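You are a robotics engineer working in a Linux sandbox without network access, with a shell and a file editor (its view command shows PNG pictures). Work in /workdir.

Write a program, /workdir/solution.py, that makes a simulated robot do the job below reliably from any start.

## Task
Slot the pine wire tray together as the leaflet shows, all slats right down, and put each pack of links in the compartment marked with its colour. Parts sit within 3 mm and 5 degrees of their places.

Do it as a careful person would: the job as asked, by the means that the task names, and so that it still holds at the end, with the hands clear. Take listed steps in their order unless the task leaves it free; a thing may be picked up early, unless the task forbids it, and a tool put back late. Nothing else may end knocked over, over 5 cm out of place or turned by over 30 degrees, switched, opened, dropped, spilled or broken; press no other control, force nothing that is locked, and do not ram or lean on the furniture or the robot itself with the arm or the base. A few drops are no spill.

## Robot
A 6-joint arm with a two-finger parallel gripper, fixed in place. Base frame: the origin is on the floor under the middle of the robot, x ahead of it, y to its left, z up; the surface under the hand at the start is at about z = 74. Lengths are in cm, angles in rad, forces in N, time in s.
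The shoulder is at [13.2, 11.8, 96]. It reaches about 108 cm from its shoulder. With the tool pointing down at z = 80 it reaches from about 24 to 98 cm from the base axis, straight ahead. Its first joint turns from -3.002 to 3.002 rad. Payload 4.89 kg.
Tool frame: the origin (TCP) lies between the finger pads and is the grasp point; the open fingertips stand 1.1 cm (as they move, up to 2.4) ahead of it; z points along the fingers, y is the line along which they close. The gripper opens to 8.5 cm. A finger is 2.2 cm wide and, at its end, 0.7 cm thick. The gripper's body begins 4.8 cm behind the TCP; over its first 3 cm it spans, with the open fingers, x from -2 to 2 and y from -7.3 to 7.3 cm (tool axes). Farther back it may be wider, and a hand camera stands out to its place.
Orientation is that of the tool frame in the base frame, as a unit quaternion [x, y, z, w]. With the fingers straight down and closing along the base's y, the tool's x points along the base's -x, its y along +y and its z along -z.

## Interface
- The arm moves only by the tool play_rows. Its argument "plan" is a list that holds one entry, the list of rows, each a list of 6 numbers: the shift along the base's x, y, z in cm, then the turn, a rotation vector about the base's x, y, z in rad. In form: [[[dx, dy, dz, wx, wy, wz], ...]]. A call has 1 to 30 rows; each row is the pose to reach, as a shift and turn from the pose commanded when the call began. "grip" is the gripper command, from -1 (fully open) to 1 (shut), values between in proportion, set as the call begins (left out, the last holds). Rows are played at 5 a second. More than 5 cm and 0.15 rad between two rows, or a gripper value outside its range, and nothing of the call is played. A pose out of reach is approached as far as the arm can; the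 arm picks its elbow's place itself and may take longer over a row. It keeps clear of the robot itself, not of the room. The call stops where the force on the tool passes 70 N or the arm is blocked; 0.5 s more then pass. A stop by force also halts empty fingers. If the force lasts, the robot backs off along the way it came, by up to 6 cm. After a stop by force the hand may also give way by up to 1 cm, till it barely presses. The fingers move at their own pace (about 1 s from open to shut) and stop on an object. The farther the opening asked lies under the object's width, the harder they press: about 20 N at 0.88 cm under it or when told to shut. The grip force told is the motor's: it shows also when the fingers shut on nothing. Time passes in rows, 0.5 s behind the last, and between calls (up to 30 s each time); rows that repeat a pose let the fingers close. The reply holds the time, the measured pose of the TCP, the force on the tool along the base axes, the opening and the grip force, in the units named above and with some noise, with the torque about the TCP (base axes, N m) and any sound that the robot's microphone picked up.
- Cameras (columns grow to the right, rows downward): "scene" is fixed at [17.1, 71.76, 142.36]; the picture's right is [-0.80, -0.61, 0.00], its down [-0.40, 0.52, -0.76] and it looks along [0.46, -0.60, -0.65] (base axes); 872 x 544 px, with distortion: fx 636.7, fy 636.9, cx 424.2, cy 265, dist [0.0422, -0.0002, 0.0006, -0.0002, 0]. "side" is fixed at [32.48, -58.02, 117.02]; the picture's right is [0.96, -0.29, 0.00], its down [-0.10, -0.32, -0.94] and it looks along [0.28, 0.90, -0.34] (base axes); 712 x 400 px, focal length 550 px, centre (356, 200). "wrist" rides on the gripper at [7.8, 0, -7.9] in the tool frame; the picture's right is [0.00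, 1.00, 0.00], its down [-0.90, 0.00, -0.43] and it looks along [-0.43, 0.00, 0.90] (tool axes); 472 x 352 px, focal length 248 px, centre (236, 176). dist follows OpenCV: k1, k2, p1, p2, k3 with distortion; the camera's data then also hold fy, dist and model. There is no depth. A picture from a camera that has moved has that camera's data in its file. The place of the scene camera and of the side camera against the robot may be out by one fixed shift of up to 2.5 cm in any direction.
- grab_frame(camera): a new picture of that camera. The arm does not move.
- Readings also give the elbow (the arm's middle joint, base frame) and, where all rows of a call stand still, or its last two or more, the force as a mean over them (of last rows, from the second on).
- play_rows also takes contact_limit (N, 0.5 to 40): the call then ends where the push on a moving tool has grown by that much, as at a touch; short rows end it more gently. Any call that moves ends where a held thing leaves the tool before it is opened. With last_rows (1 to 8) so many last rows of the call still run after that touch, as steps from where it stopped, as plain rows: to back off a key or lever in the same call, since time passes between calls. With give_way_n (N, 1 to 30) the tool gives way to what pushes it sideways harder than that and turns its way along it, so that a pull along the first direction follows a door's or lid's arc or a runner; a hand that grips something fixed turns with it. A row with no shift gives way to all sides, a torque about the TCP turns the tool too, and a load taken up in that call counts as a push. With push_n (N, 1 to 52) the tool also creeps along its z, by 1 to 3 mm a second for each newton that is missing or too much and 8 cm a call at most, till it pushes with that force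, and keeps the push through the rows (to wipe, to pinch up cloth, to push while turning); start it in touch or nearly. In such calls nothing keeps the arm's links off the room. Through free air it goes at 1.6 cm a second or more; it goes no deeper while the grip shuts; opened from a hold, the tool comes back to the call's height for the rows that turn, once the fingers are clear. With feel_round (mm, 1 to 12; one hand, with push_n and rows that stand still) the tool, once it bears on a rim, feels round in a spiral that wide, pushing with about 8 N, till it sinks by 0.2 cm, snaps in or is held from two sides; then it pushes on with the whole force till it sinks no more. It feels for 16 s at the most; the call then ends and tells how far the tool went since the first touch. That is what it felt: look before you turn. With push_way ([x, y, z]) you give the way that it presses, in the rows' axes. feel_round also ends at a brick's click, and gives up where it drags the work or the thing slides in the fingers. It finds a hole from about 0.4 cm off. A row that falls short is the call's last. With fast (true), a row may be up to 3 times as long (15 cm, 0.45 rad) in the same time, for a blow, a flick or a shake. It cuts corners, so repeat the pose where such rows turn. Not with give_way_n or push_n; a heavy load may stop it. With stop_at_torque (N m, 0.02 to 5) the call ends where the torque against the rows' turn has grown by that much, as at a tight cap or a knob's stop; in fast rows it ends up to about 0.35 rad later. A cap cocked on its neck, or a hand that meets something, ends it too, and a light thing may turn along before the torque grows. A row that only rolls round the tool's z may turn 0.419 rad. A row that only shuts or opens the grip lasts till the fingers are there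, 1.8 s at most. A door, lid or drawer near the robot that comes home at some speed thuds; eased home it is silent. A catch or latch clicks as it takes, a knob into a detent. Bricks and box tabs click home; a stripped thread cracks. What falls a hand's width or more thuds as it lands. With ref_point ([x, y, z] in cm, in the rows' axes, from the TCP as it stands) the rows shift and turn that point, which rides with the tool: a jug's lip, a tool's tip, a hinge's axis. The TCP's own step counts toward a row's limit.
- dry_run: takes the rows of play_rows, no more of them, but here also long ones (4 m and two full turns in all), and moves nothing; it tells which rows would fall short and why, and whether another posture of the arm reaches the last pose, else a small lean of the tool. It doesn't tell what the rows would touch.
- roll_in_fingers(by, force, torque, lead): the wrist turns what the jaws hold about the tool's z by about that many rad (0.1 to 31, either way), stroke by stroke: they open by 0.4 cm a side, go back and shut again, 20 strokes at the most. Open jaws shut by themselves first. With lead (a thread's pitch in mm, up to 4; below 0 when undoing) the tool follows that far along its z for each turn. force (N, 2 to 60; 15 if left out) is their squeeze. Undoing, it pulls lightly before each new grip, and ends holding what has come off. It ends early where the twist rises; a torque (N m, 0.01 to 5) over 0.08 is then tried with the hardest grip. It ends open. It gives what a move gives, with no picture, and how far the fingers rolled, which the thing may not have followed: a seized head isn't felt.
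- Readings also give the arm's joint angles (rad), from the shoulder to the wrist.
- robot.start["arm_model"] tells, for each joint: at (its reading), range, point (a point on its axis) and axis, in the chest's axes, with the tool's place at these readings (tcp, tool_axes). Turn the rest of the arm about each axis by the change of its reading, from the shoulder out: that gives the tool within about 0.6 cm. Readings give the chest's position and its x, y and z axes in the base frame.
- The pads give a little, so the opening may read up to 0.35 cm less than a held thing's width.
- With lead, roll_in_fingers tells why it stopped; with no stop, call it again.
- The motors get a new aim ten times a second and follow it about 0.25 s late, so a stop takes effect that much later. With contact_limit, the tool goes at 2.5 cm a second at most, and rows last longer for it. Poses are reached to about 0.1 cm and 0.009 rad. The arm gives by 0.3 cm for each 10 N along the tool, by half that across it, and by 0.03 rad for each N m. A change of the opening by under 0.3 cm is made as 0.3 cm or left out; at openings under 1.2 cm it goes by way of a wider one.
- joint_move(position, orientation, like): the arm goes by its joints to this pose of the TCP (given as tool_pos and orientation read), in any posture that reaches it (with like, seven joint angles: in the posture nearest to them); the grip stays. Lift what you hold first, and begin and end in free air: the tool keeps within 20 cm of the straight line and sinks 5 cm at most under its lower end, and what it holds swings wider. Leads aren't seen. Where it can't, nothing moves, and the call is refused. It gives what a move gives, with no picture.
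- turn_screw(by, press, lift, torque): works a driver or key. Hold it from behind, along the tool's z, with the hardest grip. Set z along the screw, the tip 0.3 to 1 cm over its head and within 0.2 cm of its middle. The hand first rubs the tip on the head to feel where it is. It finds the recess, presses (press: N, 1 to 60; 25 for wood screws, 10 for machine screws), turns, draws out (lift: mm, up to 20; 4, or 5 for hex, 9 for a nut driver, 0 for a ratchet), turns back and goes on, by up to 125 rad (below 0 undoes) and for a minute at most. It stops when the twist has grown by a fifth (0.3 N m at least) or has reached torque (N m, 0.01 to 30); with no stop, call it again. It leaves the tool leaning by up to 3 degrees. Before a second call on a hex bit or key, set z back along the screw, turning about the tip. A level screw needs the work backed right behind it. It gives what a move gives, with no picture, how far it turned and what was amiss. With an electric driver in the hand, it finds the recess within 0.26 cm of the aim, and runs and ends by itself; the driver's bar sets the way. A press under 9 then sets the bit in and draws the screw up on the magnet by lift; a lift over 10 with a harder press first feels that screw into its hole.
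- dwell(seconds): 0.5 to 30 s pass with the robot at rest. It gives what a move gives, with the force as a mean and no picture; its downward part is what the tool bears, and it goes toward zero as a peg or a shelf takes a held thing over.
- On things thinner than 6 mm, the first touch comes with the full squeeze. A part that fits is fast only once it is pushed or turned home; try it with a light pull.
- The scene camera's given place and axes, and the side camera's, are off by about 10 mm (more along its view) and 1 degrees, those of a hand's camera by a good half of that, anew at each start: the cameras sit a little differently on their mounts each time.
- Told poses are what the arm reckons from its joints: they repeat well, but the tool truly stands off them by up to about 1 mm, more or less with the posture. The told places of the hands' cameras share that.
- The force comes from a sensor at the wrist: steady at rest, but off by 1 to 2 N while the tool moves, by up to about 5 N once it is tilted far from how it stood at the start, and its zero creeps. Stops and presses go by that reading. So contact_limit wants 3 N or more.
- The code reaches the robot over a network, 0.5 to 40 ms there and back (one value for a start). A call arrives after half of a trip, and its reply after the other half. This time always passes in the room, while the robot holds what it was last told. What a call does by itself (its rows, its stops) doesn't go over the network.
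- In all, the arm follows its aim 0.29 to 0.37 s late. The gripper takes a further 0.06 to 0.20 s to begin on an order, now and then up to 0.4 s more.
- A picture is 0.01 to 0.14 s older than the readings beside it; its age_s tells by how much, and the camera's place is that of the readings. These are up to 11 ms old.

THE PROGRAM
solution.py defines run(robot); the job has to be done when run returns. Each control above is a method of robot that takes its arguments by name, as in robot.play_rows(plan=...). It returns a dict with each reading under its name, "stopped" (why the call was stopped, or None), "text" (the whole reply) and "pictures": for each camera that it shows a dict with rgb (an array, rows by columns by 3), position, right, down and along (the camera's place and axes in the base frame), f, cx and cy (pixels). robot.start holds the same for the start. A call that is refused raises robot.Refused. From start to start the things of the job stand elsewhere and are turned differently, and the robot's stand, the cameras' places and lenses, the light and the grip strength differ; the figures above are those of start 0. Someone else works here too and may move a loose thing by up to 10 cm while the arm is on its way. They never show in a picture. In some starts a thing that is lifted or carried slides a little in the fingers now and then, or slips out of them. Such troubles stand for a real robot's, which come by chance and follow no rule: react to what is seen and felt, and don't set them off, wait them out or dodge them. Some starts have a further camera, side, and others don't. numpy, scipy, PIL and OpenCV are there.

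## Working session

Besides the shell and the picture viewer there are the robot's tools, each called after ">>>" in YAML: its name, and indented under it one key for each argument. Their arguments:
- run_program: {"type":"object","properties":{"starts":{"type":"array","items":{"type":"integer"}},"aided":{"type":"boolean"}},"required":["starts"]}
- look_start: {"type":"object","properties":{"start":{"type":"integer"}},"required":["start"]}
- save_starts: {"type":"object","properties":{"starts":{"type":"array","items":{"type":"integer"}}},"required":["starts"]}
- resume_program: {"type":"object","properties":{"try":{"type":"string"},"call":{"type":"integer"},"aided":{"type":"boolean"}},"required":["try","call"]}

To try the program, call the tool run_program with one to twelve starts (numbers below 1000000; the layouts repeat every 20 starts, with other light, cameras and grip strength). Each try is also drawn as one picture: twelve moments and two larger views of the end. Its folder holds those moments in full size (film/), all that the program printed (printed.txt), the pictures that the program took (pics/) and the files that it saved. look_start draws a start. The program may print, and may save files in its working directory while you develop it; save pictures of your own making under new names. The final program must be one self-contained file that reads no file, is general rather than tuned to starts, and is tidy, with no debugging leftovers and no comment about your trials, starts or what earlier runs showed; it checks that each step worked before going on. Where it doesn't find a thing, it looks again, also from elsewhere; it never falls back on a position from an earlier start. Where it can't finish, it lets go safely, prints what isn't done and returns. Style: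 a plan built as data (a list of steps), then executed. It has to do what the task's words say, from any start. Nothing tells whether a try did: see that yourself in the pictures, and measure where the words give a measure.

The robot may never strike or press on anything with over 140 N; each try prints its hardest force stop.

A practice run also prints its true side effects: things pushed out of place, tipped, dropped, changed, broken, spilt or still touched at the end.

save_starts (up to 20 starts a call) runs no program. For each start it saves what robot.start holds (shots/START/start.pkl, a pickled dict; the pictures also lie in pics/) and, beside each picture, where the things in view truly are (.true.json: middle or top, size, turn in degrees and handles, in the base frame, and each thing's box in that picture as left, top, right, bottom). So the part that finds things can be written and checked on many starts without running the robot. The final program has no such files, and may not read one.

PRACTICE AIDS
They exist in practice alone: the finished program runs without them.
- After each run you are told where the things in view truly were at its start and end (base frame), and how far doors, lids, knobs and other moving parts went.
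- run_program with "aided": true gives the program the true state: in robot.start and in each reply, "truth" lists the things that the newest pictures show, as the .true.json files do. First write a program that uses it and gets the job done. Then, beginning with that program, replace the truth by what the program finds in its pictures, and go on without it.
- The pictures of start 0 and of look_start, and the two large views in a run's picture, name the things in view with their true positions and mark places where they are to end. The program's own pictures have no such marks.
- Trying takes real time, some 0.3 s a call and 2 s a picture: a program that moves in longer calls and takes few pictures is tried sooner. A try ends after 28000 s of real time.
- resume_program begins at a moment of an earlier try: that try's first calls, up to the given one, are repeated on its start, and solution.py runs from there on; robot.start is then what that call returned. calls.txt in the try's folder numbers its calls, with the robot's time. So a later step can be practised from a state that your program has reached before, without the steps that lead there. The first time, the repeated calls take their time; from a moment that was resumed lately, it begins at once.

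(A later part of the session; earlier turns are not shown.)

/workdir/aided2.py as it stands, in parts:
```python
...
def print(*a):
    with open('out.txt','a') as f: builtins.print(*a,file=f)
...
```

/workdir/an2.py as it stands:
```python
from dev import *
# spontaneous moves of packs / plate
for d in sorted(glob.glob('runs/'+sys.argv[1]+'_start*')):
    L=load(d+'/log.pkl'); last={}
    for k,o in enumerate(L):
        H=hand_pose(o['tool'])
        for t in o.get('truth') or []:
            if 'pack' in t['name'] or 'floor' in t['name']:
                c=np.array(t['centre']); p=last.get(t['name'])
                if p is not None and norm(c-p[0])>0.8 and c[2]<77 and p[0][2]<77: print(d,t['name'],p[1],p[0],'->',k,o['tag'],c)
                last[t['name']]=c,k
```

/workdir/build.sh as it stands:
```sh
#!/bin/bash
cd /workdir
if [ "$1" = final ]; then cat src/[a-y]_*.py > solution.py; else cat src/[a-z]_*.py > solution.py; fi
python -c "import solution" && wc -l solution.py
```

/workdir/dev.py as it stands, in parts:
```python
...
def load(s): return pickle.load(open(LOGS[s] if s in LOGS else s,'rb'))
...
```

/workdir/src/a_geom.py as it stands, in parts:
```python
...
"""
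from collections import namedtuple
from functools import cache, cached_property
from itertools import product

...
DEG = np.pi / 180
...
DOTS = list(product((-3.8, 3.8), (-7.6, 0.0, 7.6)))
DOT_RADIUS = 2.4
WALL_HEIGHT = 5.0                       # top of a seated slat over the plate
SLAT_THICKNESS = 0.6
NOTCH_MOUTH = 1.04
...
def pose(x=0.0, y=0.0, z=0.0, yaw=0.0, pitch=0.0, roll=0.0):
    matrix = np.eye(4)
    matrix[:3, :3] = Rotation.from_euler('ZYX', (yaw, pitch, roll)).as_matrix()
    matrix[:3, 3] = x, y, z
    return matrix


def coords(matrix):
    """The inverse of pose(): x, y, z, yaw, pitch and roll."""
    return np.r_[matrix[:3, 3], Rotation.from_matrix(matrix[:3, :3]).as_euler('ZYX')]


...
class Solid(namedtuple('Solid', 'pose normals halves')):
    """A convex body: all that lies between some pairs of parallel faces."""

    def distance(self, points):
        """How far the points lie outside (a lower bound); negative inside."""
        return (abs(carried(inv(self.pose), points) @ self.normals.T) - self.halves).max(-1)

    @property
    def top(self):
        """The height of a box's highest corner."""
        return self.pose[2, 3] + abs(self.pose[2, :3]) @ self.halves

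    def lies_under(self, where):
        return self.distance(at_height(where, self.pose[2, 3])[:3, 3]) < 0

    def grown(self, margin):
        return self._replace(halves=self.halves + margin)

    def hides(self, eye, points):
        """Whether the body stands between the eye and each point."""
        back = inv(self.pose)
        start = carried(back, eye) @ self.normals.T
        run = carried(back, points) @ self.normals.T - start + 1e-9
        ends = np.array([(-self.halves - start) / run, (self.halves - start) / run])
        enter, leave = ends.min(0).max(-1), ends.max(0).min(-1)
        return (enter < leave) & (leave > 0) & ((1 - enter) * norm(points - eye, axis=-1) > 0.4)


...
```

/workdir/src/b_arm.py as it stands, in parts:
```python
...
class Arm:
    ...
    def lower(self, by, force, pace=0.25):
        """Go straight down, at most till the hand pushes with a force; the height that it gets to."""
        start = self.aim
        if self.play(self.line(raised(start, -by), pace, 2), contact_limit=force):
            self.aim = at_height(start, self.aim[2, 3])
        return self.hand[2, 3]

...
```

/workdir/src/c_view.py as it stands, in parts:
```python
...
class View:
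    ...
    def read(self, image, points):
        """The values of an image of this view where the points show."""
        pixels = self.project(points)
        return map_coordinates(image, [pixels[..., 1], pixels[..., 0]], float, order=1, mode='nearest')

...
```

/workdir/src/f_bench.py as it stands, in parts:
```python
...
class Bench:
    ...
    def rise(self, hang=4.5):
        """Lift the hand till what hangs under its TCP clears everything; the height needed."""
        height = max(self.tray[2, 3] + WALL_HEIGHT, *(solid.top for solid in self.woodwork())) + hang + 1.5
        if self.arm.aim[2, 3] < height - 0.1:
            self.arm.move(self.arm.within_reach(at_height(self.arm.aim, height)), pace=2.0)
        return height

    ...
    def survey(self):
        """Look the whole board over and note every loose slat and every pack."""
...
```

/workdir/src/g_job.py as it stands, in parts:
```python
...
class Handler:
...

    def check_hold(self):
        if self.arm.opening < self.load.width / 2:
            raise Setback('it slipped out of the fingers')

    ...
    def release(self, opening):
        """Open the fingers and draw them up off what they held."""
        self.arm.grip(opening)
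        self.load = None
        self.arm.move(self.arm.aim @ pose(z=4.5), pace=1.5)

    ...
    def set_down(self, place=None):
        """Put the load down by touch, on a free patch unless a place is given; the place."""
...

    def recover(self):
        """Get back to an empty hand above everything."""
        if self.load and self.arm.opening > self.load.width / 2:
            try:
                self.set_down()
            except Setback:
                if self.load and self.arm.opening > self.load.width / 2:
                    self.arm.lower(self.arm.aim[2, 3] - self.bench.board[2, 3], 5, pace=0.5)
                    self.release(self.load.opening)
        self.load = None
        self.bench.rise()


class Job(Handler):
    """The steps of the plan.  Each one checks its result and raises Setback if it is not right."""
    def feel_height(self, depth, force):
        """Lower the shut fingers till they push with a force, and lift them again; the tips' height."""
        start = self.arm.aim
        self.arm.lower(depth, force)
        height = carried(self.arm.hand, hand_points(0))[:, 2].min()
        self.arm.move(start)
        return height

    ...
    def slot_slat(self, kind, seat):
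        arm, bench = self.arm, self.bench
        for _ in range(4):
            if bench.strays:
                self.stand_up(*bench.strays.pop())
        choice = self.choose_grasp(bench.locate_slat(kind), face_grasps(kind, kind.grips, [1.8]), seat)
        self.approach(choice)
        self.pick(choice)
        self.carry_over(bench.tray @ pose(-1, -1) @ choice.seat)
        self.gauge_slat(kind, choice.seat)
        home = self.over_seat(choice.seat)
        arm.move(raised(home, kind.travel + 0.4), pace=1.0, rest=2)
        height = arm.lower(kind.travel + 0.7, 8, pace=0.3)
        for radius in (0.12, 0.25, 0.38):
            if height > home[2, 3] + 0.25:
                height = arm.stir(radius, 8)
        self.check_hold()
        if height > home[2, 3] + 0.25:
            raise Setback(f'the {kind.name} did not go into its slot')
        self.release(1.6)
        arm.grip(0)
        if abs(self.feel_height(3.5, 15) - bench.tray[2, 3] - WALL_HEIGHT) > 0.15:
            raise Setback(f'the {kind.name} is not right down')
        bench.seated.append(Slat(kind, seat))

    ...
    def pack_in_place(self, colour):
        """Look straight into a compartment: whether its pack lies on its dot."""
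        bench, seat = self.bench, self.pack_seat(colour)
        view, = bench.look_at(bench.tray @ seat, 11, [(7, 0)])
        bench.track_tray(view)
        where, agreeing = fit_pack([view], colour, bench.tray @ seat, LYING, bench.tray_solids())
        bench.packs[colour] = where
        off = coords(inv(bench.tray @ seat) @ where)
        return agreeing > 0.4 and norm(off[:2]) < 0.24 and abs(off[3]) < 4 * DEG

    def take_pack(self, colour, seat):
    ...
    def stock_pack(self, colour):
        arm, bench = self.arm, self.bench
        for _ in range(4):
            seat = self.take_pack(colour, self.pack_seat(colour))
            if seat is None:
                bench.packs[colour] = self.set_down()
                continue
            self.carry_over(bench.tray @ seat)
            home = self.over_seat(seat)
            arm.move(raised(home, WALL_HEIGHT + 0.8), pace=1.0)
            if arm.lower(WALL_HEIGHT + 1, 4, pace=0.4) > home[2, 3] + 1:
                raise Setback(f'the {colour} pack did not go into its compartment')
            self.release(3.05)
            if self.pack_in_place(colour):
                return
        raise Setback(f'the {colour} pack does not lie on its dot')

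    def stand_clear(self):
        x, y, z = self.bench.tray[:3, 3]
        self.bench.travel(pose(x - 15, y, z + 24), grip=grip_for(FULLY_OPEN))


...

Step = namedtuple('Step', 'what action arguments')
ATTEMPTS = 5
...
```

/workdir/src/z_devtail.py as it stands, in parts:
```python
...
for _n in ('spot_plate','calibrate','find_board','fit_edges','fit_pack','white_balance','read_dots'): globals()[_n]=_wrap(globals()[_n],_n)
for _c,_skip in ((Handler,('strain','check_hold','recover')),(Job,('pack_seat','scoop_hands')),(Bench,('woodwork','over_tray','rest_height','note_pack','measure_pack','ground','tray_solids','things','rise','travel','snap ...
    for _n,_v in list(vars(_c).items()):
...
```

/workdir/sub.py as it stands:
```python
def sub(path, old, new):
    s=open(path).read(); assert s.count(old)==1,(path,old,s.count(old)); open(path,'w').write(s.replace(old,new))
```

```bash
cd /workdir && python an2.py 010; python an2.py 009; python an2.py 012; cat an1.py; python an1.py 010 2>&1 | tail -30
```

```text
runs/010_start1 black link pack 71 [51.3 22.  75.1] -> 72 locate_pack [57.3 22.8 76.1]
runs/010_start12 grooved pine floor 45 [83.  21.  75.7] -> 46 slat_in_hand [83.7 20.5 75.7]
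runs/010_start16 yellow link pack 48 [66.7 13.3 75.8] -> 49 locate_pack [72.9  1.1 76.1]
runs/010_start2 blue link pack 67 [63.2 45.6 76.1] -> 68 survey [60.6 45.7 76.1]
runs/010_start2 black link pack 67 [55.6 35.4 75.1] -> 68 survey [ 1.2 32.3  1.1]
runs/010_start3 green link pack 65 [57.5  8.5 76.1] -> 66 check_pack_still_there [57.  17.1 76.1]
runs/010_start5 yellow link pack 48 [67.5  3.5 76.1] -> 49 locate_pack [67.6 -8.8 76.1]
runs/010_start8 grooved pine floor 67 [88.2 26.  75.7] -> 68 survey [91.  29.4 75.7]
runs/009_start0 blue link pack 61 [46.6 30.6 75.1] -> 62 locate_pack [52.6 31.  76.1]
runs/012_start1 black link pack 86 [51.3 22.  75.1] -> 87 locate_pack [57.3 22.8 76.1]
import re,glob
# list in-hand changes between successive pictures while gripping
for f in sorted(glob.glob('runs/010_start*/out.txt')+glob.glob('runs/009_start*/out.txt')):
    w=8;prev=None;t=0
    for l in open(f):
        m=re.search(r' w([\d.]+) ',l)
        if m:
            w=float(m.group(1)); t=re.search(r't=([\d.]+)',l).group(1)
            if "'grip'" in l: prev=None; gt=t
            if 'left the tool' in l: print(f[5:17],'DROP at',t,'grip at',gt,l.strip()[:70])
        m=re.search(r'#(\d+) pic (\d+) wrist TRUTH (.*?) \[.*tilt (\S+) inhand \[(.*)\]',l)
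        if m and (0.4<w<0.8 or 2.3<w<2.7):
            v=[float(x) for x in m.group(5).split()]
            if prev and max(abs(a-b) for a,b in zip(v,prev))>0.16: print(f[5:17],m.group(1),m.group(2),m.group(3),prev,'->',v,'tilt',m.group(4),'t',t,'grip',gt)
            elif not prev and w>2 and (abs(v[2]+1.95)>0.2 or abs(v[0])>.2): print(f[5:17],m.group(1),m.group(2),m.group(3),v,'tilt',m.group(4),'t',t,'grip',gt)
            prev=v
009_start0/o 258 52 green link pack [0.0, 0.04, -1.73] tilt 0 t 436.6 grip 430.1
009_start0/o 281 57 black link pack [0.85, 0.03, -1.93] tilt 0 t 474.8 grip 468.5
010_start10/ DROP at 84.0 grip at 79.8 #42 t=84.0 <72.83 34.92 87.25|-27.1 0.3 -0.1> F[-0.5, 0.3, -0.1] M[-0.
010_start12/ DROP at 192.5 grip at 189.9 #108 t=192.5 <79.37 50.01 87.33|0.5 0.0 0.0> F[-0.6, 0.6, -0.1] M[-0.0
010_start12/ 168 46 long notched slat [0.2, 0.04, -2.03] -> [0.51, -0.05, -2.5] tilt 1 t 306.9 grip 300.7
010_start13/ 68 20 long notched slat [0.0, 0.0, -2.0] -> [-0.01, -0.04, -2.48] tilt 0 t 128.3 grip 118.6
010_start13/ 133 31 long notched slat [0.06, -0.0, -1.95] -> [0.02, -0.07, -2.24] tilt 0 t 234.6 grip 228.4
010_start13/ 156 35 long notched slat [-0.11, 0.03, -1.96] -> [-0.08, 0.0, -2.26] tilt 0 t 274.9 grip 268.7
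010_start13/ 357 75 green link pack [0.9, 0.05, -1.79] tilt 0 t 588.6 grip 582.4
010_start15/ DROP at 84.3 grip at 79.4 #42 t=84.3 <72.18 17.25 87.35|61.6 0.0 0.2> F[-0.1, 1.0, -0.5] M[-0.16
010_start16/ 261 57 red link pack [0.79, 0.04, -1.92] tilt 0 t 428.6 grip 422.2
010_start17/ 153 35 short notched slat [1.51, 0.03, -1.83] -> [1.28, -0.04, -2.74] tilt 0 t 249.0 grip 242.8
010_start2/o 288 63 green link pack [0.07, -0.05, -1.72] tilt 0 t 468.7 grip 462.5
010_start3/o 110 27 long notched slat [0.09, 0.1, -1.97] -> [0.08, -0.07, -1.99] tilt 1 t 193.4 grip 187.3
010_start5/o 307 67 black link pack [0.86, -0.03, -1.94] tilt 0 t 507.1 grip 501.0
010_start6/o DROP at 125.6 grip at 120.7 #65 t=125.6 <77.35 17.36 87.36|-58.2 -0.0 -0.3> F[-0.2, 0.0, 0.1] M[0.
010_start8/o 247 53 yellow link pack [0.76, -0.03, -1.79] tilt 0 t 428.5 grip 422.8
010_start8/o 270 58 red link pack [0.78, -0.0, -2.0] tilt 0 t 467.4 grip 460.9
```

View /workdir/start0/pics/000_scene.png

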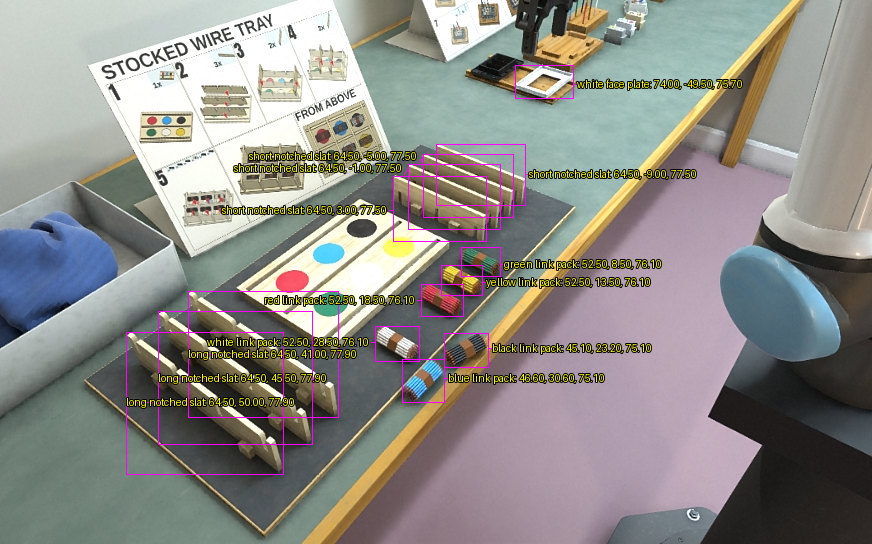

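```bash
cd /workdir && grep -n "pic 66 \|pic 68 " runs/010_start2/out.txt | cut -c1-100; awk '/pic 64 /{f=1} f{print} /pic 68 /{exit}' runs/010_start2/out.txt | cut -c1-190 | head -50
```

```text
586:      #300 pic 66 wrist TRUTH short notched slat [78.0, 34.8, 78.9] yaw -90.0 tilt 0 inhand [  0
613:      #309 pic 68 wrist TRUTH short notched slat [68.4, 35.0, 101.3] yaw -3.0 tilt 41 inhand [-3
      #296 pic 64 wrist TRUTH long notched slat [78.0, 31.0, 78.5] yaw 90.0 tilt 0 inhand [ 0.58  3.75 -9.93]
   = fit_edges (<78.00 31.05 76.30|0.6 0.0 0.0> 0.89)
   = fit_pack green (<74.31 38.49 77.42|95.9 0.0 0.0> 0.74)
   = pack_in_place green False
>> locate_pack green
      #297 t=481.4 <69.74 33.98 89.39|-84.2 -0.4 0.2> F[1.3, -0.7, 0.0] M[0.1, 0.18, 0.0] w8.5 {'grip': -1.0} 
      #298 pic 65 wrist TRUTH long notched slat [70.4, 31.0, 78.5] yaw 90.0 tilt 0 inhand [  2.95   0.31 -10.91]
      #299 t=483.1 <79.69 35.04 89.39|-84.2 -0.1 0.1> F[0.3, -0.2, 0.1] M[0.03, 0.05, 0.01] w8.5 {'grip': -1.0} 
      #300 pic 66 wrist TRUTH short notched slat [78.0, 34.8, 78.9] yaw -90.0 tilt 0 inhand [  0.05  -1.72 -10.49]
   = fit_pack green (<74.10 38.57 77.19|-89.9 10.0 -0.0> 0.73)
   = fit_pack white (<74.53 30.49 76.71|83.4 21.7 20.5> 0.44)
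   = fit_pack red (<81.77 38.81 77.62|-87.1 6.1 0.1> 0.93)
   = locate_pack green <74.10 38.57 77.19|-89.9 10.0 -0.0>
>> choose_grasp <74.10 38.57 77.19|-89.9 0.0 0.0> (..) <-3.80 7.60 1.12|90.0 0.0 0.0>
   = choose_grasp (0.45 (<0.80 0.00 -1.95|0.0 0.0 0.0> 2.60 3.60) <74.10 39.37 79.14|-89.9 0.0 0.0> <-3.80 7.60 1.12|-90.0 0.0 0.0>)
>> choose_grasp <74.10 38.57 77.19|-89.9 0.0 0.0> (..)
   = choose_grasp (0.46 (<0.80 0.00 -1.95|0.0 0.0 0.0> 2.60 3.60) <74.10 39.37 79.14|-89.9 0.0 0.0> None)
>> pick <74.10 39.37 79.14|-89.9 0.0 0.0> (<0.80 0.00 -1.95|0.0 0.0 0.0> 2.60 3.60) green _
      #301 t=485.9 <74.08 39.38 87.31|-89.6 -0.1 0.1> F[0.9, -0.4, -0.1] M[0.06, 0.15, 0.01] w3.64 {'grip': 0.15} 
      #302 t=487.3 <74.10 39.38 83.58|-89.6 -0.1 0.1> F[0.7, -0.3, -0.2] M[0.05, 0.11, 0.01] w3.64 {} 
>> check_pack_still_there green <74.10 38.57 77.19|-89.9 10.0 -0.0>
      #303 pic 67 wrist TRUTH green link pack [74.2, 38.5, 77.5] yaw -89.0 tilt 0 inhand [ 0.87  0.09 -6.08]
   = fit_pack green (<74.16 38.43 77.16|-90.6 10.0 -0.1> 0.57)
      #304 t=490.0 <74.10 39.38 79.71|-89.6 -0.2 -0.0> F[1.0, -0.2, 1.3] M[0.03, 0.16, 0.02] w3.64 {'contact_limit': 7} stopped in row 6: the force on the tool changed by as much a
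!! pick a move was cut short: stopped in row 6: the force on the tool changed by as much as was asked; the commanded pose now lies on the row's line, as far along as the tool got
!! stock_pack a move was cut short: stopped in row 6: the force on the tool changed by as much as was asked; the commanded pose now lies on the row's line, as far along as the tool got
>> recover
>> release 4.44
      #305 t=491.9 <74.12 39.39 79.72|-89.6 -0.2 -0.0> F[2.3, 0.5, 0.6] M[-0.04, 0.13, 0.0] w4.2 {'grip': -0.04} 
      #306 t=493.1 <74.11 39.30 83.73|-89.7 0.1 -0.1> F[0.7, -3.5, -3.3] M[0.15, 0.18, -0.07] w4.23 {} 
      #307 t=494.2 <74.07 39.33 87.15|-89.7 0.0 0.0> F[1.0, -3.6, -3.8] M[0.19, 0.18, -0.05] w4.23 {} 
>> stock_pack green
>> locate_pack green
>> survey
      #308 t=499.8 <72.04 31.04 100.12|0.0 0.5 0.2> F[2.2, 0.7, -3.9] M[-0.1, 0.1, -0.13] w4.38 {'grip': -1.0}  heard: thud
      #309 pic 68 wrist TRUTH short notched slat [68.4, 35.0, 101.3] yaw -3.0 tilt 41 inhand [-3.65  3.96  1.13]
```

```bash
cd /workdir && python - <<'EOF'
from sub import sub
sub('src/g_job.py','''        bench.packs[colour] = where
        off = coords(inv(bench.tray @ seat) @ where)
        return agreeing > 0.4 and norm(off[:2]) < 0.24 and abs(off[3]) < 4 * DEG
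''','''        if agreeing < 0.4:
            return False
        bench.packs[colour] = where
        off = coords(inv(bench.tray @ seat) @ where)
        return norm(off[:2]) < 0.24 and abs(off[3]) < 4 * DEG
''')
sub('src/g_job.py','''            self.release(3.05)
''','''            self.release(3.05)
            bench.packs[colour] = bench.tray @ seat
''')
sub('src/g_job.py','''    def stand_clear(self):''','''    def check_pack(self, colour):
        if not self.pack_in_place(colour):
            self.stock_pack(colour)

    def stand_clear(self):''')
sub('src/g_job.py','''        if abs(self.feel_height(3.5, 15) - bench.tray[2, 3] - WALL_HEIGHT) > 0.15:
''','''        if all(abs(self.feel_height(3.5, force) - bench.tray[2, 3] - WALL_HEIGHT) > 0.15 for force in (15, 30)):
''')
s=open('src/g_job.py').read()
i=s.index("Step = namedtuple(")
s=s[:i]+'''# A step is essential if the later ones make no sense without it.
Step = namedtuple('Step', 'what action arguments essential')
ATTEMPTS = 5


def build_plan():
    """The leaflet's order: long slats, end slats, inner slats and packs; then a last look at each pack."""
    long_seats = {name: pose(x, 0, WALL_HEIGHT - LONG.size[2] / 2, 90 * DEG)
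                  for name, x in (('far', 7.6), ('middle', 0.0), ('near', -7.6))}
    short_seats = {name: pose(0, y, WALL_HEIGHT - SHORT.size[2] / 2)
                   for name, y in (('left end', 11.4), ('right end', -11.4), ('left inner', 3.8), ('right inner', -3.8))}
    return [Step('find the kit', Job.find_kit, (), True),
            *(Step(f'slot in the {name} {kind.name}', Job.slot_slat, (kind, seat), True)
              for kind, seats in ((LONG, long_seats), (SHORT, short_seats)) for name, seat in seats.items()),
            *(Step(f'put in the {colour} pack', action, (colour,), False)
              for action in (Job.stock_pack, Job.check_pack) for colour in COLOURS),
            Step('stand clear', Job.stand_clear, (), False)]


def carry_out(job, step):
    """Try a step till it works, looking the bench over after each setback; whether it did."""
    for attempt in range(ATTEMPTS):
        try:
            if attempt and job.bench.holders:
                job.bench.survey()
            step.action(job, *step.arguments)
            return True
        except Setback as setback:
            print(f'{step.what}: {setback}')
            job.recover()
    return False


def run(robot):
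    job, plan = Job(robot), build_plan()
    done = {step.what: False for step in plan}
    for step in plan:
        done[step.what] = carry_out(job, step)
        if step.essential and not done[step.what]:
            break
    if all(done.values()):
        print('The tray is slotted together and stocked.')
    else:
        print('Not done:', '; '.join(what for what in done if not done[what]))
'''
open('src/g_job.py','w').write(s)
sub('src/g_job.py','''        """Get back to an empty hand above everything."""
        if self.load and self.arm.opening > self.load.width / 2:
            try:
                self.set_down()
            except Setback:
                if self.load and self.arm.opening > self.load.width / 2:
                    self.arm.lower(self.arm.aim[2, 3] - self.bench.board[2, 3], 5, pace=0.5)
                    self.release(self.load.opening)
        self.load = None
        self.bench.rise()
''','''        """Get back to an empty hand above everything."""
        for let_go in (self.set_down, self.set_down_here):
            if self.holding:
                with suppress(Setback):
                    let_go()
        self.load = None
        with suppress(Setback):
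            self.bench.rise()
''')
sub('src/g_job.py','''    def recover(self):''','''    def set_down_here(self):
        self.arm.lower(self.arm.aim[2, 3] - self.bench.board[2, 3], 5, pace=0.5)
        self.release(self.load.opening)

    def recover(self):''')
sub('src/g_job.py','''    def check_hold(self):
        if self.arm.opening < self.load.width / 2:
''','''    @property
    def holding(self):
        return self.load is not None and self.arm.opening > self.load.width / 2

    def check_hold(self):
        if not self.holding:
''')
sub('src/a_geom.py','''from collections import namedtuple
''','''from collections import namedtuple
from contextlib import suppress
''')
sub('src/a_geom.py','''DOT_RADIUS = 2.4
''','''DOT_RADIUS = 2.4
COLOURS = ('white', 'yellow', 'red', 'green', 'black', 'blue')
''')
EOF
sed -i "s/(Bench,('woodwork',/(Bench,('missing','woodwork',/" src/z_devtail.py; ./build.sh
```

```text
1342 solution.py
```

>>> run_program:
  starts: [10,12,15,6,13,17,3,2]
  aided: true

```text
start 10: the program ran to its end; ended at 372 s after 219 calls; force stops 0; side effects: none; picture: runs/013_start10/film.png
truly, at the start (base frame, cm): long notched slat middle [69.5, 41.0, 77.9], turned 0.0 degrees; long notched slat middle [69.5, 45.5, 77.9], turned 0.0 degrees; long notched slat middle [69.5, 50.0, 77.9], turned 0.0 degrees; short notched slat middle [69.5, 3.0, 77.5], turned -90.0 degrees; short notched slat middle [69.5, -1.0, 77.5], turned -90.0 degrees; short notched slat middle [69.5, -5.0, 77.5], turned -90.0 degrees; short notched slat middle [69.5, -9.0, 77.5], turned -90.0 degrees; red link pack middle [57.5, 18.5, 76.1], turned 0.0 degrees; blue link pack middle [50.2, 36.0, 75.1], turned -86.0 degrees; black link pack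 middle [57.5, 23.5, 76.1], turned 0.0 degrees; green link pack middle [56.0, 7.0, 76.1], turned -19.0 degrees; white link pack middle [53.8, 28.8, 76.1], turned -27.0 degrees; yellow link pack middle [57.5, 13.5, 76.1], turned 0.0 degrees
truly, at the end (base frame, cm): long notched slat middle [81.2, 26.6, 78.5], turned -91.0 degrees; long notched slat middle [73.6, 26.6, 78.5], turned -90.0 degrees; long notched slat middle [66.0, 26.7, 78.5], turned -91.0 degrees; short notched slat middle [73.7, 38.0, 78.9], turned -90.0 degrees; short notched slat middle [73.5, 15.2, 78.9], turned -90.0 degrees; short notched slat middle [71.4, 17.3, 81.7], turned 100.0 degrees; short notched slat middle [69.5, -9.0, 77.5], turned -90.0 degrees; red link pack middle [57.5, 18.5, 76.1], turned 0.0 degrees; blue link pack middle [50.2, 36.0, 75.1], turned -86.0 degrees; black link pack middle [57.5, 23.5, 76.1], turned 0.0 degrees; green link pack middle [56.0, 7.0, 76.1], turned -19.0 degrees; white link pack middle [53.8, 28.8, 76.1], turned -27.0 degrees; yellow link pack middle [57.5, 13.5, 76.1], turned 0.0 degrees; grooved pine floor middle [73.6, 26.6, 75.7], turned -91.0 degrees; tray kit board middle [69.5, 21.0, 75.3], turned -90.0 degrees; wire tray leaflet middle [105.0, 10.8, 87.3], turned -100.0 degrees
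slot in the left inner short slat: a move was cut short (stopped in row 22: the held thing left the tool; the commanded pose is now the measured one)
slot in the left inner short slat: the tray is not where it was
slot in the left inner short slat: the tray is not where it was
slot in the left inner short slat: the tray is not where it was
slot in the left inner short slat: the tray is not where it was
Not done: slot in the left inner short slat; slot in the right inner short slat; put in the white pack; put in the yellow pack; put in the red pack; put in the green pack; put in the black pack; put in the blue pack; stand clear
sim t 372.3 pics 57 real 448

start 12: the program ran to its end; ended at 709 s after 392 calls; force stops 0; side effects: none; picture: runs/013_start12/film.png
truly, at the start (base frame, cm): long notched slat middle [79.5, 41.0, 77.9], turned 0.0 degrees; long notched slat middle [79.5, 45.5, 77.9], turned 0.0 degrees; long notched slat middle [79.5, 50.0, 77.9], turned 0.0 degrees; short notched slat middle [79.5, 3.0, 77.5], turned -90.0 degrees; short notched slat middle [79.5, -1.0, 77.5], turned -90.0 degrees; short notched slat middle [79.5, -5.0, 77.5], turned -90.0 degrees; short notched slat middle [79.5, -9.0, 77.5], turned -90.0 degrees; red link pack middle [67.5, 18.5, 76.1], turned 0.0 degrees; blue link pack middle [61.2, 35.2, 75.1], turned 100.0 degrees; black link pack middle [61.0, 25.0, 75.1], turned -84.0 degrees; green link pack middle [67.5, 8.5, 76.1], turned 0.0 degrees; white link pack middle [67.5, 28.5, 76.1], turned 0.0 degrees; yellow link pack middle [67.5, 13.5, 76.1], turned 0.0 degrees
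truly, at the end (base frame, cm): long notched slat middle [91.1, 21.1, 78.5], turned -90.0 degrees; long notched slat middle [83.6, 21.1, 78.5], turned -90.0 degrees; long notched slat middle [76.0, 21.1, 78.5], turned 90.0 degrees; short notched slat middle [83.5, 32.5, 78.9], turned -90.0 degrees; short notched slat middle [83.6, 9.7, 78.9], turned -90.0 degrees; short notched slat middle [83.6, 24.9, 78.9], turned -90.0 degrees; short notched slat middle [83.6, 17.3, 78.9], turned -90.0 degrees; red link pack middle [87.4, 28.7, 77.5], turned -89.0 degrees; blue link pack middle [87.4, 21.1, 77.5], turned 91.0 degrees; black link pack middle [87.4, 13.6, 77.5], turned -89.0 degrees; green link pack middle [79.8, 28.7, 77.5], turned -90.0 degrees; white link pack middle [79.7, 21.1, 77.5], turned -90.0 degrees; yellow link pack middle [79.9, 13.6, 77.5], turned -90.0 degrees; tray kit board middle [79.5, 21.0, 75.3], turned -90.0 degrees; grooved pine floor middle [83.6, 21.1, 75.7], turned -90.0 degrees; wire tray leaflet middle [107.7, 7.4, 87.3], turned -89.0 degrees
put in the black pack: the black pack has moved
The tray is slotted together and stocked.
sim t 709.1 pics 83 real 796

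start 15: the program ran to its end; ended at 713 s after 388 calls; force stops 0; side effects: none; picture: runs/013_start15/film.png
truly, at the start (base frame, cm): long notched slat middle [64.5, 31.0, 77.9], turned 0.0 degrees; long notched slat middle [64.5, 35.5, 77.9], turned 0.0 degrees; long notched slat middle [64.5, 40.0, 77.9], turned 0.0 degrees; short notched slat middle [64.5, -7.0, 77.5], turned -90.0 degrees; short notched slat middle [64.5, -11.0, 77.5], turned -90.0 degrees; short notched slat middle [64.5, -15.0, 77.5], turned -90.0 degrees; short notched slat middle [64.5, -19.0, 77.5], turned -90.0 degrees; red link pack middle [52.5, 8.5, 76.1], turned 0.0 degrees; blue link pack middle [46.4, 26.4, 75.7], turned 45.0 degrees; black link pack middle [52.5, 13.5, 76.1], turned 0.0 degrees; green link pack middle [52.5, -1.5, 76.1], turned 0.0 degrees; white link pack middle [45.8, 18.2, 75.1], turned 107.0 degrees; yellow link pack middle [52.5, 3.5, 76.1], turned 0.0 degrees
truly, at the end (base frame, cm): long notched slat middle [76.2, 10.9, 78.5], turned 89.0 degrees; long notched slat middle [68.6, 11.0, 78.5], turned -91.0 degrees; long notched slat middle [61.0, 11.1, 78.5], turned 89.0 degrees; short notched slat middle [68.8, 22.4, 78.9], turned -91.0 degrees; short notched slat middle [68.4, -0.4, 78.9], turned -91.0 degrees; short notched slat middle [68.7, 14.8, 78.9], turned -91.0 degrees; short notched slat middle [68.5, 7.2, 78.9], turned -91.0 degrees; red link pack middle [72.6, 18.5, 77.5], turned 88.0 degrees; blue link pack middle [72.6, 10.9, 77.5], turned 88.0 degrees; black link pack middle [72.3, 3.3, 77.5], turned 88.0 degrees; green link pack middle [65.0, 18.7, 77.5], turned 89.0 degrees; white link pack middle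 [64.7, 11.0, 77.5], turned 89.0 degrees; yellow link pack middle [64.7, 3.4, 77.5], turned 89.0 degrees; tray kit board middle [64.5, 11.0, 75.3], turned -90.0 degrees; grooved pine floor middle [68.5, 10.9, 75.7], turned -91.0 degrees
The tray is slotted together and stocked.
sim t 713.4 pics 76 real 773

start 6: the program ran to its end; ended at 775 s after 417 calls; force stops 0; side effects: none; picture: runs/013_start6/film.png
truly, at the start (base frame, cm): long notched slat middle [69.5, 31.0, 77.9], turned 0.0 degrees; long notched slat middle [69.5, 35.5, 77.9], turned 0.0 degrees; long notched slat middle [69.5, 40.0, 77.9], turned 0.0 degrees; short notched slat middle [69.5, -7.0, 77.5], turned -90.0 degrees; short notched slat middle [69.5, -11.0, 77.5], turned -90.0 degrees; short notched slat middle [69.5, -15.0, 77.5], turned -90.0 degrees; short notched slat middle [69.5, -19.0, 77.5], turned -90.0 degrees; red link pack middle [57.5, 8.5, 76.1], turned 0.0 degrees; blue link pack middle [56.3, 27.0, 76.1], turned 13.0 degrees; black link pack middle [50.4, 11.1, 75.1], turned -90.0 degrees; green link pack middle [50.7, -1.0, 75.1], turned -71.0 degrees; white link pack middle [50.7, 18.3, 75.6], turned 3.0 degrees; yellow link pack middle [57.5, 3.5, 76.1], turned 0.0 degrees
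truly, at the end (base frame, cm): long notched slat middle [81.1, 11.0, 78.5], turned -90.0 degrees; long notched slat middle [73.5, 11.0, 78.5], turned 90.0 degrees; long notched slat middle [65.9, 11.0, 78.5], turned -90.0 degrees; short notched slat middle [73.5, 22.4, 78.9], turned -90.0 degrees; short notched slat middle [73.6, -0.4, 78.9], turned -90.0 degrees; short notched slat middle [73.5, 14.8, 78.9], turned -90.0 degrees; short notched slat middle [73.5, 7.2, 78.9], turned -90.0 degrees; red link pack middle [77.2, 18.6, 77.5], turned 90.0 degrees; blue link pack middle [77.5, 11.0, 77.5], turned 90.0 degrees; black link pack middle [77.4, 3.4, 77.5], turned -90.0 degrees; green link pack middle [69.7, 18.6, 77.5], turned -90.0 degrees; white link pack middle [69.6, 11.1, 77.5], turned 90.0 degrees; yellow link pack middle [69.7, 3.4, 77.5], turned -90.0 degrees; tray kit board middle [69.5, 11.0, 75.3], turned -90.0 degrees; grooved pine floor middle [73.5, 11.0, 75.7], turned -90.0 degrees
put in the green pack: a move was cut short (stopped in row 5: the held thing left the tool; the commanded pose is now the measured one)
The tray is slotted together and stocked.
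sim t 774.6 pics 86 real 819

start 13: the program ran to its end; ended at 604 s after 344 calls; force stops 0; side effects: none; picture: runs/013_start13/film.png
truly, at the start (base frame, cm): long notched slat middle [74.5, 36.0, 77.9], turned 0.0 degrees; long notched slat middle [74.5, 40.5, 77.9], turned 0.0 degrees; long notched slat middle [74.5, 45.0, 77.9], turned 0.0 degrees; short notched slat middle [74.5, -2.0, 77.5], turned -90.0 degrees; short notched slat middle [74.5, -6.0, 77.5], turned -90.0 degrees; short notched slat middle [74.5, -10.0, 77.5], turned -90.0 degrees; short notched slat middle [74.5, -14.0, 77.5], turned -90.0 degrees; red link pack middle [62.5, 13.5, 76.1], turned 0.0 degrees; blue link pack middle [64.7, 30.7, 76.1], turned -89.0 degrees; black link pack middle [62.5, 18.5, 76.1], turned 0.0 degrees; green link pack middle [55.5, 4.0, 75.1], turned -68.0 degrees; white link pack middle [62.5, 23.5, 76.1], turned 0.0 degrees; yellow link pack middle [62.5, 8.5, 76.1], turned 0.0 degrees
truly, at the end (base frame, cm): long notched slat middle [85.9, 16.1, 78.5], turned 90.0 degrees; long notched slat middle [78.2, 16.0, 78.5], turned 90.0 degrees; long notched slat middle [70.6, 16.0, 78.5], turned -90.0 degrees; short notched slat middle [78.2, 27.4, 78.9], turned -90.0 degrees; short notched slat middle [78.3, 4.6, 78.9], turned -90.0 degrees; short notched slat middle [78.2, 19.8, 78.9], turned -90.0 degrees; short notched slat middle [78.3, 12.2, 78.9], turned -90.0 degrees; red link pack middle [82.1, 23.7, 77.5], turned -90.0 degrees; blue link pack middle [82.1, 16.1, 77.5], turned -90.0 degrees; black link pack middle [82.2, 8.4, 77.5], turned 91.0 degrees; green link pack middle [74.5, 23.6, 77.5], turned -90.0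 degrees; white link pack middle [74.5, 16.0, 77.5], turned -90.0 degrees; yellow link pack middle [74.5, 8.5, 77.5], turned -90.0 degrees; tray kit board middle [74.5, 16.0, 75.3], turned -90.0 degrees; grooved pine floor middle [78.2, 16.0, 75.7], turned -90.0 degrees
The tray is slotted together and stocked.
sim t 604.4 pics 70 real 675

start 17: the program ran to its end; ended at 1021 s after 539 calls; force stops 0; side effects: none; picture: runs/013_start17/film.png
truly, at the start (base frame, cm): long notched slat middle [64.5, 36.0, 77.9], turned 0.0 degrees; long notched slat middle [64.5, 40.5, 77.9], turned 0.0 degrees; long notched slat middle [64.5, 45.0, 77.9], turned 0.0 degrees; short notched slat middle [64.5, -2.0, 77.5], turned -90.0 degrees; short notched slat middle [64.5, -6.0, 77.5], turned -90.0 degrees; short notched slat middle [64.5, -10.0, 77.5], turned -90.0 degrees; short notched slat middle [64.5, -14.0, 77.5], turned -90.0 degrees; red link pack middle [52.5, 13.5, 76.1], turned 0.0 degrees; blue link pack middle [52.5, 28.5, 76.1], turned 0.0 degrees; black link pack middle [45.8, 21.9, 75.1], turned 110.0 degrees; green link pack middle [52.5, 3.5, 76.1], turned 0.0 degrees; white link pack middle [52.5, 23.5, 76.1], turned 0.0 degrees; yellow link pack middle [52.5, 8.5, 76.1], turned 0.0 degrees; tray kit board middle [64.5, 16.0, 75.3], turned -90.0 degrees; grooved pine floor middle [68.0, 16.0, 75.7], turned -90.0 degrees
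truly, at the end (base frame, cm): long notched slat middle [76.0, 18.5, 78.5], turned -90.0 degrees; long notched slat middle [68.4, 18.5, 78.5], turned -90.0 degrees; long notched slat middle [60.8, 18.5, 78.5], turned -90.0 degrees; short notched slat middle [68.4, 29.9, 78.9], turned -90.0 degrees; short notched slat middle [68.4, 7.1, 78.9], turned -90.0 degrees; short notched slat middle [68.4, 22.3, 78.9], turned -90.0 degrees; short notched slat middle [68.4, 14.7, 78.9], turned -90.0 degrees; red link pack middle [72.4, 26.2, 77.5], turned -89.0 degrees; blue link pack middle [72.3, 18.6, 77.5], turned -89.0 degrees; black link pack middle [72.3, 10.8, 77.5], turned 91.0 degrees; green link pack middle [64.7, 26.0, 77.5], turned -89.0 degrees; white link pack middle [64.7, 18.5, 77.5], turned -89.0 degrees; yellow link pack middle [64.7, 11.0, 77.5], turned -89.0 degrees; tray kit board middle [64.5, 16.0, 75.3], turned -90.0 degrees; grooved pine floor middle [68.4, 18.6, 75.7], turned -90.0 degrees
slot in the middle long slat: a move was cut short (stopped in row 3: the held thing left the tool; the commanded pose is now the measured one)
slot in the middle long slat: a move was cut short (stopped in row 1: the held thing left the tool; the commanded pose is now the measured one)
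slot in the right end short slat: the short slat did not go into its slot
The tray is slotted together and stocked.
sim t 1020.6 pics 124 real 1076

start 3: the program ran to its end; ended at 898 s after 519 calls; force stops 0; side effects: none; picture: runs/013_start3/film.png
truly, at the start (base frame, cm): long notched slat middle [69.5, 41.0, 77.9], turned 0.0 degrees; long notched slat middle [69.5, 45.5, 77.9], turned 0.0 degrees; long notched slat middle [69.5, 50.0, 77.9], turned 0.0 degrees; short notched slat middle [69.5, 3.0, 77.5], turned -90.0 degrees; short notched slat middle [69.5, -1.0, 77.5], turned -90.0 degrees; short notched slat middle [69.5, -5.0, 77.5], turned -90.0 degrees; short notched slat middle [69.5, -9.0, 77.5], turned -90.0 degrees; red link pack middle [57.5, 18.5, 76.1], turned 0.0 degrees; blue link pack middle [51.4, 33.9, 75.7], turned 154.0 degrees; black link pack middle [57.5, 23.5, 76.1], turned 0.0 degrees; green link pack middle [57.5, 8.5, 76.1], turned 0.0 degrees; white link pack middle [57.5, 28.5, 76.1], turned 0.0 degrees; yellow link pack middle [57.5, 13.5, 76.1], turned 0.0 degrees; tray kit board middle [69.5, 21.0, 75.3], turned -90.0 degrees; grooved pine floor middle [73.0, 21.0, 75.7], turned -90.0 degrees
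truly, at the end (base frame, cm): long notched slat middle [80.9, 21.0, 78.5], turned -90.0 degrees; long notched slat middle [73.3, 21.0, 78.5], turned -90.0 degrees; long notched slat middle [65.7, 21.0, 78.5], turned 90.0 degrees; short notched slat middle [73.2, 32.4, 78.9], turned -90.0 degrees; short notched slat middle [73.3, 9.6, 78.9], turned -90.0 degrees; short notched slat middle [73.3, 24.8, 78.9], turned -90.0 degrees; short notched slat middle [73.3, 17.2, 78.9], turned -90.0 degrees; red link pack middle [77.2, 28.6, 77.5], turned -90.0 degrees; blue link pack middle [77.1, 21.0, 77.5], turned 90.0 degrees; black link pack middle [77.1, 13.5, 77.5], turned -90.0 degrees; green link pack middle [69.6, 28.7, 77.5], turned -90.0 degrees; white link pack middle [69.6, 21.0, 77.5], turned -89.0 degrees; yellow link pack middle [69.6, 13.4, 77.5], turned -90.0 degrees; tray kit board middle [69.5, 21.0, 75.3], turned -90.0 degrees; grooved pine floor middle [73.2, 21.0, 75.7], turned -90.0 degrees
put in the yellow pack: a move was cut short (stopped in row 5: the force on the tool changed by as much as was asked; the commanded pose now lies on the row's line, as far along as the tool got)
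put in the yellow pack: the fingers did not close on it as they should
put in the yellow pack: a move was cut short (stopped in row 5: the force on the tool changed by as much as was asked; the commanded pose now lies on the row's line, as far along as the tool got)
put in the yellow pack: a move was cut short (stopped in row 5: the force on the tool changed by as much as was asked; the commanded pose now lies on the row's line, as far along as the tool got)
put in the yellow pack: a move was cut short (stopped in row 5: the force on the tool changed by as much as was asked; the commanded pose now lies on the row's line, as far along as the tool got)
put in the green pack: the fingers did not close on it as they should
The tray is slotted together and stocked.
sim t 898.1 pics 129 real 922

start 2: the program ran to its end; ended at 669 s after 368 calls; force stops 0; side effects: none; picture: runs/013_start2/film.png
truly, at the start (base frame, cm): long notched slat middle [74.5, 51.0, 77.9], turned 0.0 degrees; long notched slat middle [74.5, 55.5, 77.9], turned 0.0 degrees; long notched slat middle [74.5, 60.0, 77.9], turned 0.0 degrees; short notched slat middle [74.5, 13.0, 77.5], turned -90.0 degrees; short notched slat middle [74.5, 9.0, 77.5], turned -90.0 degrees; short notched slat middle [74.5, 5.0, 77.5], turned -90.0 degrees; short notched slat middle [74.5, 1.0, 77.5], turned -90.0 degrees; red link pack middle [62.5, 28.5, 76.1], turned 0.0 degrees; blue link pack middle [63.2, 45.6, 76.1], turned 129.0 degrees; black link pack middle [55.6, 35.4, 75.1], turned -91.0 degrees; green link pack middle [62.5, 18.5, 76.1], turned 0.0 degrees; white link pack middle [62.5, 38.5, 76.1], turned 0.0 degrees; yellow link pack middle [62.5, 23.5, 76.1],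 turned 0.0 degrees
truly, at the end (base frame, cm): long notched slat middle [86.1, 31.1, 78.5], turned -90.0 degrees; long notched slat middle [78.5, 31.1, 78.5], turned -90.0 degrees; long notched slat middle [70.9, 31.2, 78.5], turned -90.0 degrees; short notched slat middle [78.6, 42.5, 78.9], turned -90.0 degrees; short notched slat middle [78.5, 19.7, 78.9], turned -90.0 degrees; short notched slat middle [78.5, 34.9, 78.9], turned -90.0 degrees; short notched slat middle [78.5, 27.3, 78.9], turned -90.0 degrees; red link pack middle [82.4, 38.8, 77.5], turned 90.0 degrees; blue link pack middle [82.3, 31.1, 77.5], turned 90.0 degrees; black link pack middle [82.3, 23.5, 77.5], turned -91.0 degrees; green link pack middle [74.9, 38.8, 77.5], turned 89.0 degrees; white link pack middle [74.8, 31.2, 77.5], turned -90.0 degrees; yellow link pack middle [74.8, 23.6, 77.5], turned -90.0 degrees; tray kit board middle [74.5, 31.0, 75.3], turned -90.0 degrees; grooved pine floor middle [78.5, 31.1, 75.7], turned -90.0 degrees
The tray is slotted together and stocked.
sim t 668.6 pics 73 real 749
```

```bash
cd /workdir && python an2.py 013; awk '/left the tool|held thing left/{f=1} f{print}' runs/013_start10/out.txt | cut -c1-170 | head -40; grep -n -B12 "held thing" runs/013_start10/out.txt | cut -c1-170 | head -14
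```

```text
runs/013_start10 grooved pine floor 28 [73.1 21.  75.7] -> 29 survey [73.6 26.6 75.7]
runs/013_start12 black link pack 55 [61.  25.  75.1] -> 56 approach [60.4 16.4 75.1]
runs/013_start12 blue link pack 71 [61.2 35.2 75.1] -> 72 locate_pack [67.6 31.1 76.1]
runs/013_start15 white link pack 36 [45.8 18.2 75.1] -> 37 locate_pack [52.6 23.1 76.1]
runs/013_start15 blue link pack 64 [46.4 26.4 75.7] -> 65 locate_pack [52.9 22.8 76.1]
runs/013_start17 grooved pine floor 68 [68.1 16.9 75.7] -> 69 survey [68.4 18.6 75.7]
runs/013_start17 black link pack 107 [45.8 21.9 75.1] -> 108 locate_pack [52.6 19.9 76.1]
runs/013_start2 black link pack 56 [55.6 35.4 75.1] -> 57 locate_pack [62.3 35.1 76.1]
runs/013_start3 yellow link pack 41 [57.5 13.5 76.1] -> 42 survey [60.1 12.  76.1]
runs/013_start3 green link pack 99 [57.5  8.5 76.1] -> 100 locate_pack [57.6  5.2 76.1]
runs/013_start3 blue link pack 112 [51.3 33.9 75.7] -> 113 locate_pack [58.1 33.4 76.1]
runs/013_start6 white link pack 36 [50.7 18.4 75.6] -> 37 locate_pack [56.8 18.9 76.1]
runs/013_start6 green link pack 54 [50.7 -1.  75.1] -> 55 locate_pack [57.4 -1.  76.1]
runs/013_start6 green link pack 57 [57.4 -1.  76.1] -> 58 survey [59.4 -1.  76.1]
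      #161 t=309.0 <69.80 20.37 86.78|-0.1 -9.8 0.2> F[0.0, 0.0, 0.1] M[-0.01, -0.01, 0.01] w0.0 {} STOP 2: the held thing left the to
!! carry_over a move was cut short (stopped in row 22: the held thing left the tool; the commanded pose is now the measured one)
!! slot_slat a move was cut short (stopped in row 22: the held thing left the tool; the commanded pose is now the measured one)
      #162 t=310.1 <69.80 20.31 87.18|-0.1 -9.8 0.4> F[0.2, 0.3, 0.1] M[-0.06, 0.02, -0.01] w0.0 {} 
>> survey
      #163 t=311.8 <69.82 20.37 94.71|-0.1 -9.9 0.2> F[-0.1, 0.6, 0.1] M[-0.07, -0.01, -0.01] w0.0 {} 
      #164 t=313.3 <67.17 21.00 100.26|-0.1 0.0 0.0> F[0.3, -0.2, -0.2] M[0.03, 0.05, 0.0] w8.53 {'grip': -1.0} 
      #165 pic 29 wrist TRUTH short notched slat [71.4, 17.3, 81.7] yaw 100.0 tilt 90 inhand [  4.24  -3.69 -18.56]
      #166 t=315.9 <67.15 -3.04 100.22|-0.1 0.0 0.0> F[-0.2, 0.1, -0.5] M[-0.03, -0.01, 0.0] w8.53 {'grip': -1.0} 
      #167 pic 30 wrist TRUTH short notched slat [69.5, -9.0, 77.5] yaw -90.0 tilt 0 inhand [  2.36  -5.96 -22.72]
      #168 t=317.8 <55.15 3.99 100.23|-0.1 0.0 0.0> F[-0.1, 0.3, -1.1] M[-0.04, -0.03, 0.01] w8.53 {'grip': -1.0} 
      #169 pic 31 wrist TRUTH green link pack [56.0, 7.0, 76.1] yaw -19.0 tilt 0 inhand [  0.84   3.01 -24.13]
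      #170 t=320.0 <55.14 21.00 100.19|-0.1 0.0 0.0> F[-0.3, -0.3, -0.8] M[0.03, -0.04, 0.0] w8.53 {'grip': -1.0} 
      #171 pic 32 wrist TRUTH red link pack [57.5, 18.5, 76.1] yaw 0.0 tilt 0 inhand [  2.36  -2.5  -24.09]
      #172 t=322.1 <55.17 38.02 100.22|-0.1 0.0 0.0> F[0.0, -0.1, -0.9] M[0.0, -0.01, 0.01] w8.53 {'grip': -1.0} 
      #173 pic 33 wrist TRUTH blue link pack [50.2, 36.0, 75.1] yaw -86.0 tilt 0 inhand [ -4.97  -2.03 -25.12]
      #174 t=324.1 <67.16 45.00 100.20|-0.1 0.0 0.0> F[-0.4, -0.3, -0.4] M[0.03, -0.06, 0.01] w8.53 {'grip': -1.0} 
      #175 pic 34 wrist TRUTH short notched slat [73.7, 38.0, 78.9] yaw -90.0 tilt 0 inhand [  6.55  -6.99 -21.3 ]
      #176 t=326.6 <76.17 21.02 98.24|-0.1 0.0 0.0> F[-0.1, 0.3, -0.7] M[-0.07, -0.01, 0.01] w8.53 {'grip': -1.0} 
      #177 pic 35 wrist TRUTH short notched slat [71.4, 17.3, 81.7] yaw 100.0 tilt 90 inhand [ -4.76  -3.73 -16.54]
   = spot_plate None
!! survey the tray is not where it was
>> survey
      #178 t=328.5 <67.17 21.03 100.22|-0.1 0.0 0.0> F[-0.1, 0.3, -1.2] M[-0.05, 0.0, 0.01] w8.53 {'grip': -1.0} 
      #179 pic 36 wrist TRUTH short notched slat [71.4, 17.3, 81.7] yaw 100.0 tilt 90 inhand [  4.24  -3.72 -18.52]
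      #180 t=331.1 <67.17 -3.02 100.24|-0.1 0.0 0.0> F[-0.6, 0.9, -0.7] M[-0.13, -0.09, 0.02] w8.53 {'grip': -1.0} 
      #181 pic 37 wrist TRUTH short notched slat [69.5, -9.0, 77.5] yaw -90.0 tilt 0 inhand [  2.34  -5.98 -22.74]
      #182 t=333.0 <55.15 4.01 100.24|-0.1 0.0 0.0> F[-0.2, -0.3, -0.1] M[0.04, -0.03, 0.01] w8.53 {'grip': -1.0} 
      #183 pic 38 wrist TRUTH green link pack [56.0, 7.0, 76.1] yaw -19.0 tilt 0 inhand [  0.84   2.99 -24.14]
      #184 t=335.2 <55.12 20.99 100.21|-0.1 0.0 0.0> F[-0.3, 0.2, -0.3] M[-0.02, -0.05, 0.01] w8.53 {'grip': -1.0} 
      #185 pic 39 wrist TRUTH red link pack [57.5, 18.5, 76.1] yaw 0.0 tilt 0 inhand [  2.38  -2.49 -24.11]
      #186 t=337.3 <55.16 38.00 100.25|-0.1 0.0 0.0> F[-0.6, -0.1, -0.8] M[0.0, -0.1, 0.01] w8.53 {'grip': -1.0} 
      #187 pic 40 wrist TRUTH blue link pack [50.2, 36.0, 75.1] yaw -86.0 tilt 0 inhand [ -4.96  -2.01 -25.15]
      #188 t=339.3 <67.12 44.99 100.23|-0.1 0.0 0.0> F[-0.9, -0.1, -0.5] M[0.01, -0.13, 0.02] w8.53 {'grip': -1.0} 
      #189 pic 41 wrist TRUTH short notched slat [73.7, 38.0, 78.9] yaw -90.0 tilt 0 inhand [  6.59  -6.98 -21.33]
      #190 t=341.8 <76.19 21.00 98.21|-0.1 0.0 0.0> F[-0.5, 0.6, -0.6] M[-0.09, -0.07, 0.01] w8.53 {'grip': -1.0} 
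      #191 pic 42 wrist TRUTH short notched slat [71.4, 17.3, 81.7] yaw 100.0 tilt 90 inhand [ -4.78  -3.71 -16.51]
   = spot_plate None
!! survey the tray is not where it was
>> survey
297-   = choose_grasp (0.02 ((17.80 0.60 5.00) <1.59 0.00 -1.91|0.0 10.0 0.0> 0.60 1.80) <67.63 -5.01 78.92|-0.0 -10.0 -0.0> <0.00 3.80 2.50|0.0 0.0 0.0>)
298->> approach (0.02 ((17.80 0.60 5.00) <1.59 0.00 -1.91|0.0 10.0 0.0> 0.60 1.80) <67.63 -5.01 78.92|-0.0 -10.0 -0.0> <0.00 3.80 2.50|0.0 0.0 0.0>)
299-      #154 t=292.6 <66.81 -4.92 87.18|-0.1 -10.0 0.0> F[0.5, 0.3, -0.2] M[-0.03, 0.06, 0.0] w1.84 {'grip': 0.58} 
300-      #155 t=294.1 <66.85 -4.94 83.28|-0.1 -9.9 0.0> F[0.1, 0.4, 0.5] M[-0.05, 0.03, 0.0] w1.84 {} 
301->> pick (0.02 ((17.80 0.60 5.00) <1.59 0.00 -1.91|0.0 10.0 0.0> 0.60 1.80) <67.63 -5.01 78.92|-0.0 -10.0 -0.0> <0.00 3.80 2.50|0.0 0.0 0.0>)
302-      #156 t=296.5 <67.44 -4.91 79.52|-0.1 -9.9 0.0> F[0.3, 0.5, 0.1] M[-0.07, 0.03, -0.02] w1.84 {'cont': 6} 
303-      #157 t=298.2 <67.48 -4.94 78.90|-0.1 -9.9 0.0> F[0.2, 0.5, 0.5] M[-0.07, 0.03, 0.0] w1.84 {'cont': 4} 
304->> close_on ((17.80 0.60 5.00) <1.59 0.00 -1.88|0.0 10.0 0.0> 0.60 1.80)
305-      #158 t=300.7 <67.48 -4.95 78.89|-0.1 -9.9 0.0> F[0.0, 0.8, 0.0] M[-0.14, -0.03, -0.03] w0.6 {'grip': 1.0} 
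306-      #159 t=302.4 <67.47 -4.95 81.90|-0.1 -9.9 0.0> F[0.1, 0.6, -0.8] M[-0.08, 0.0, -0.04] w0.6 {} 
307->> carry_over <72.14 23.80 78.72|-0.3 0.0 0.0>
308-      #160 t=303.9 <67.48 -4.97 86.79|-0.1 -9.9 0.0> F[0.1, 0.7, -0.5] M[-0.09, -0.01, -0.02] w0.6 {} 
309:      #161 t=309.0 <69.80 20.37 86.78|-0.1 -9.8 0.2> F[0.0, 0.0, 0.1] M[-0.01, -0.01, 0.01] w0.0 {} STOP 2: the held thing left the to
310:!! carry_over a move was cut short (stopped in row 22: the held thing left the tool; the commanded pose is now the measured one)
```

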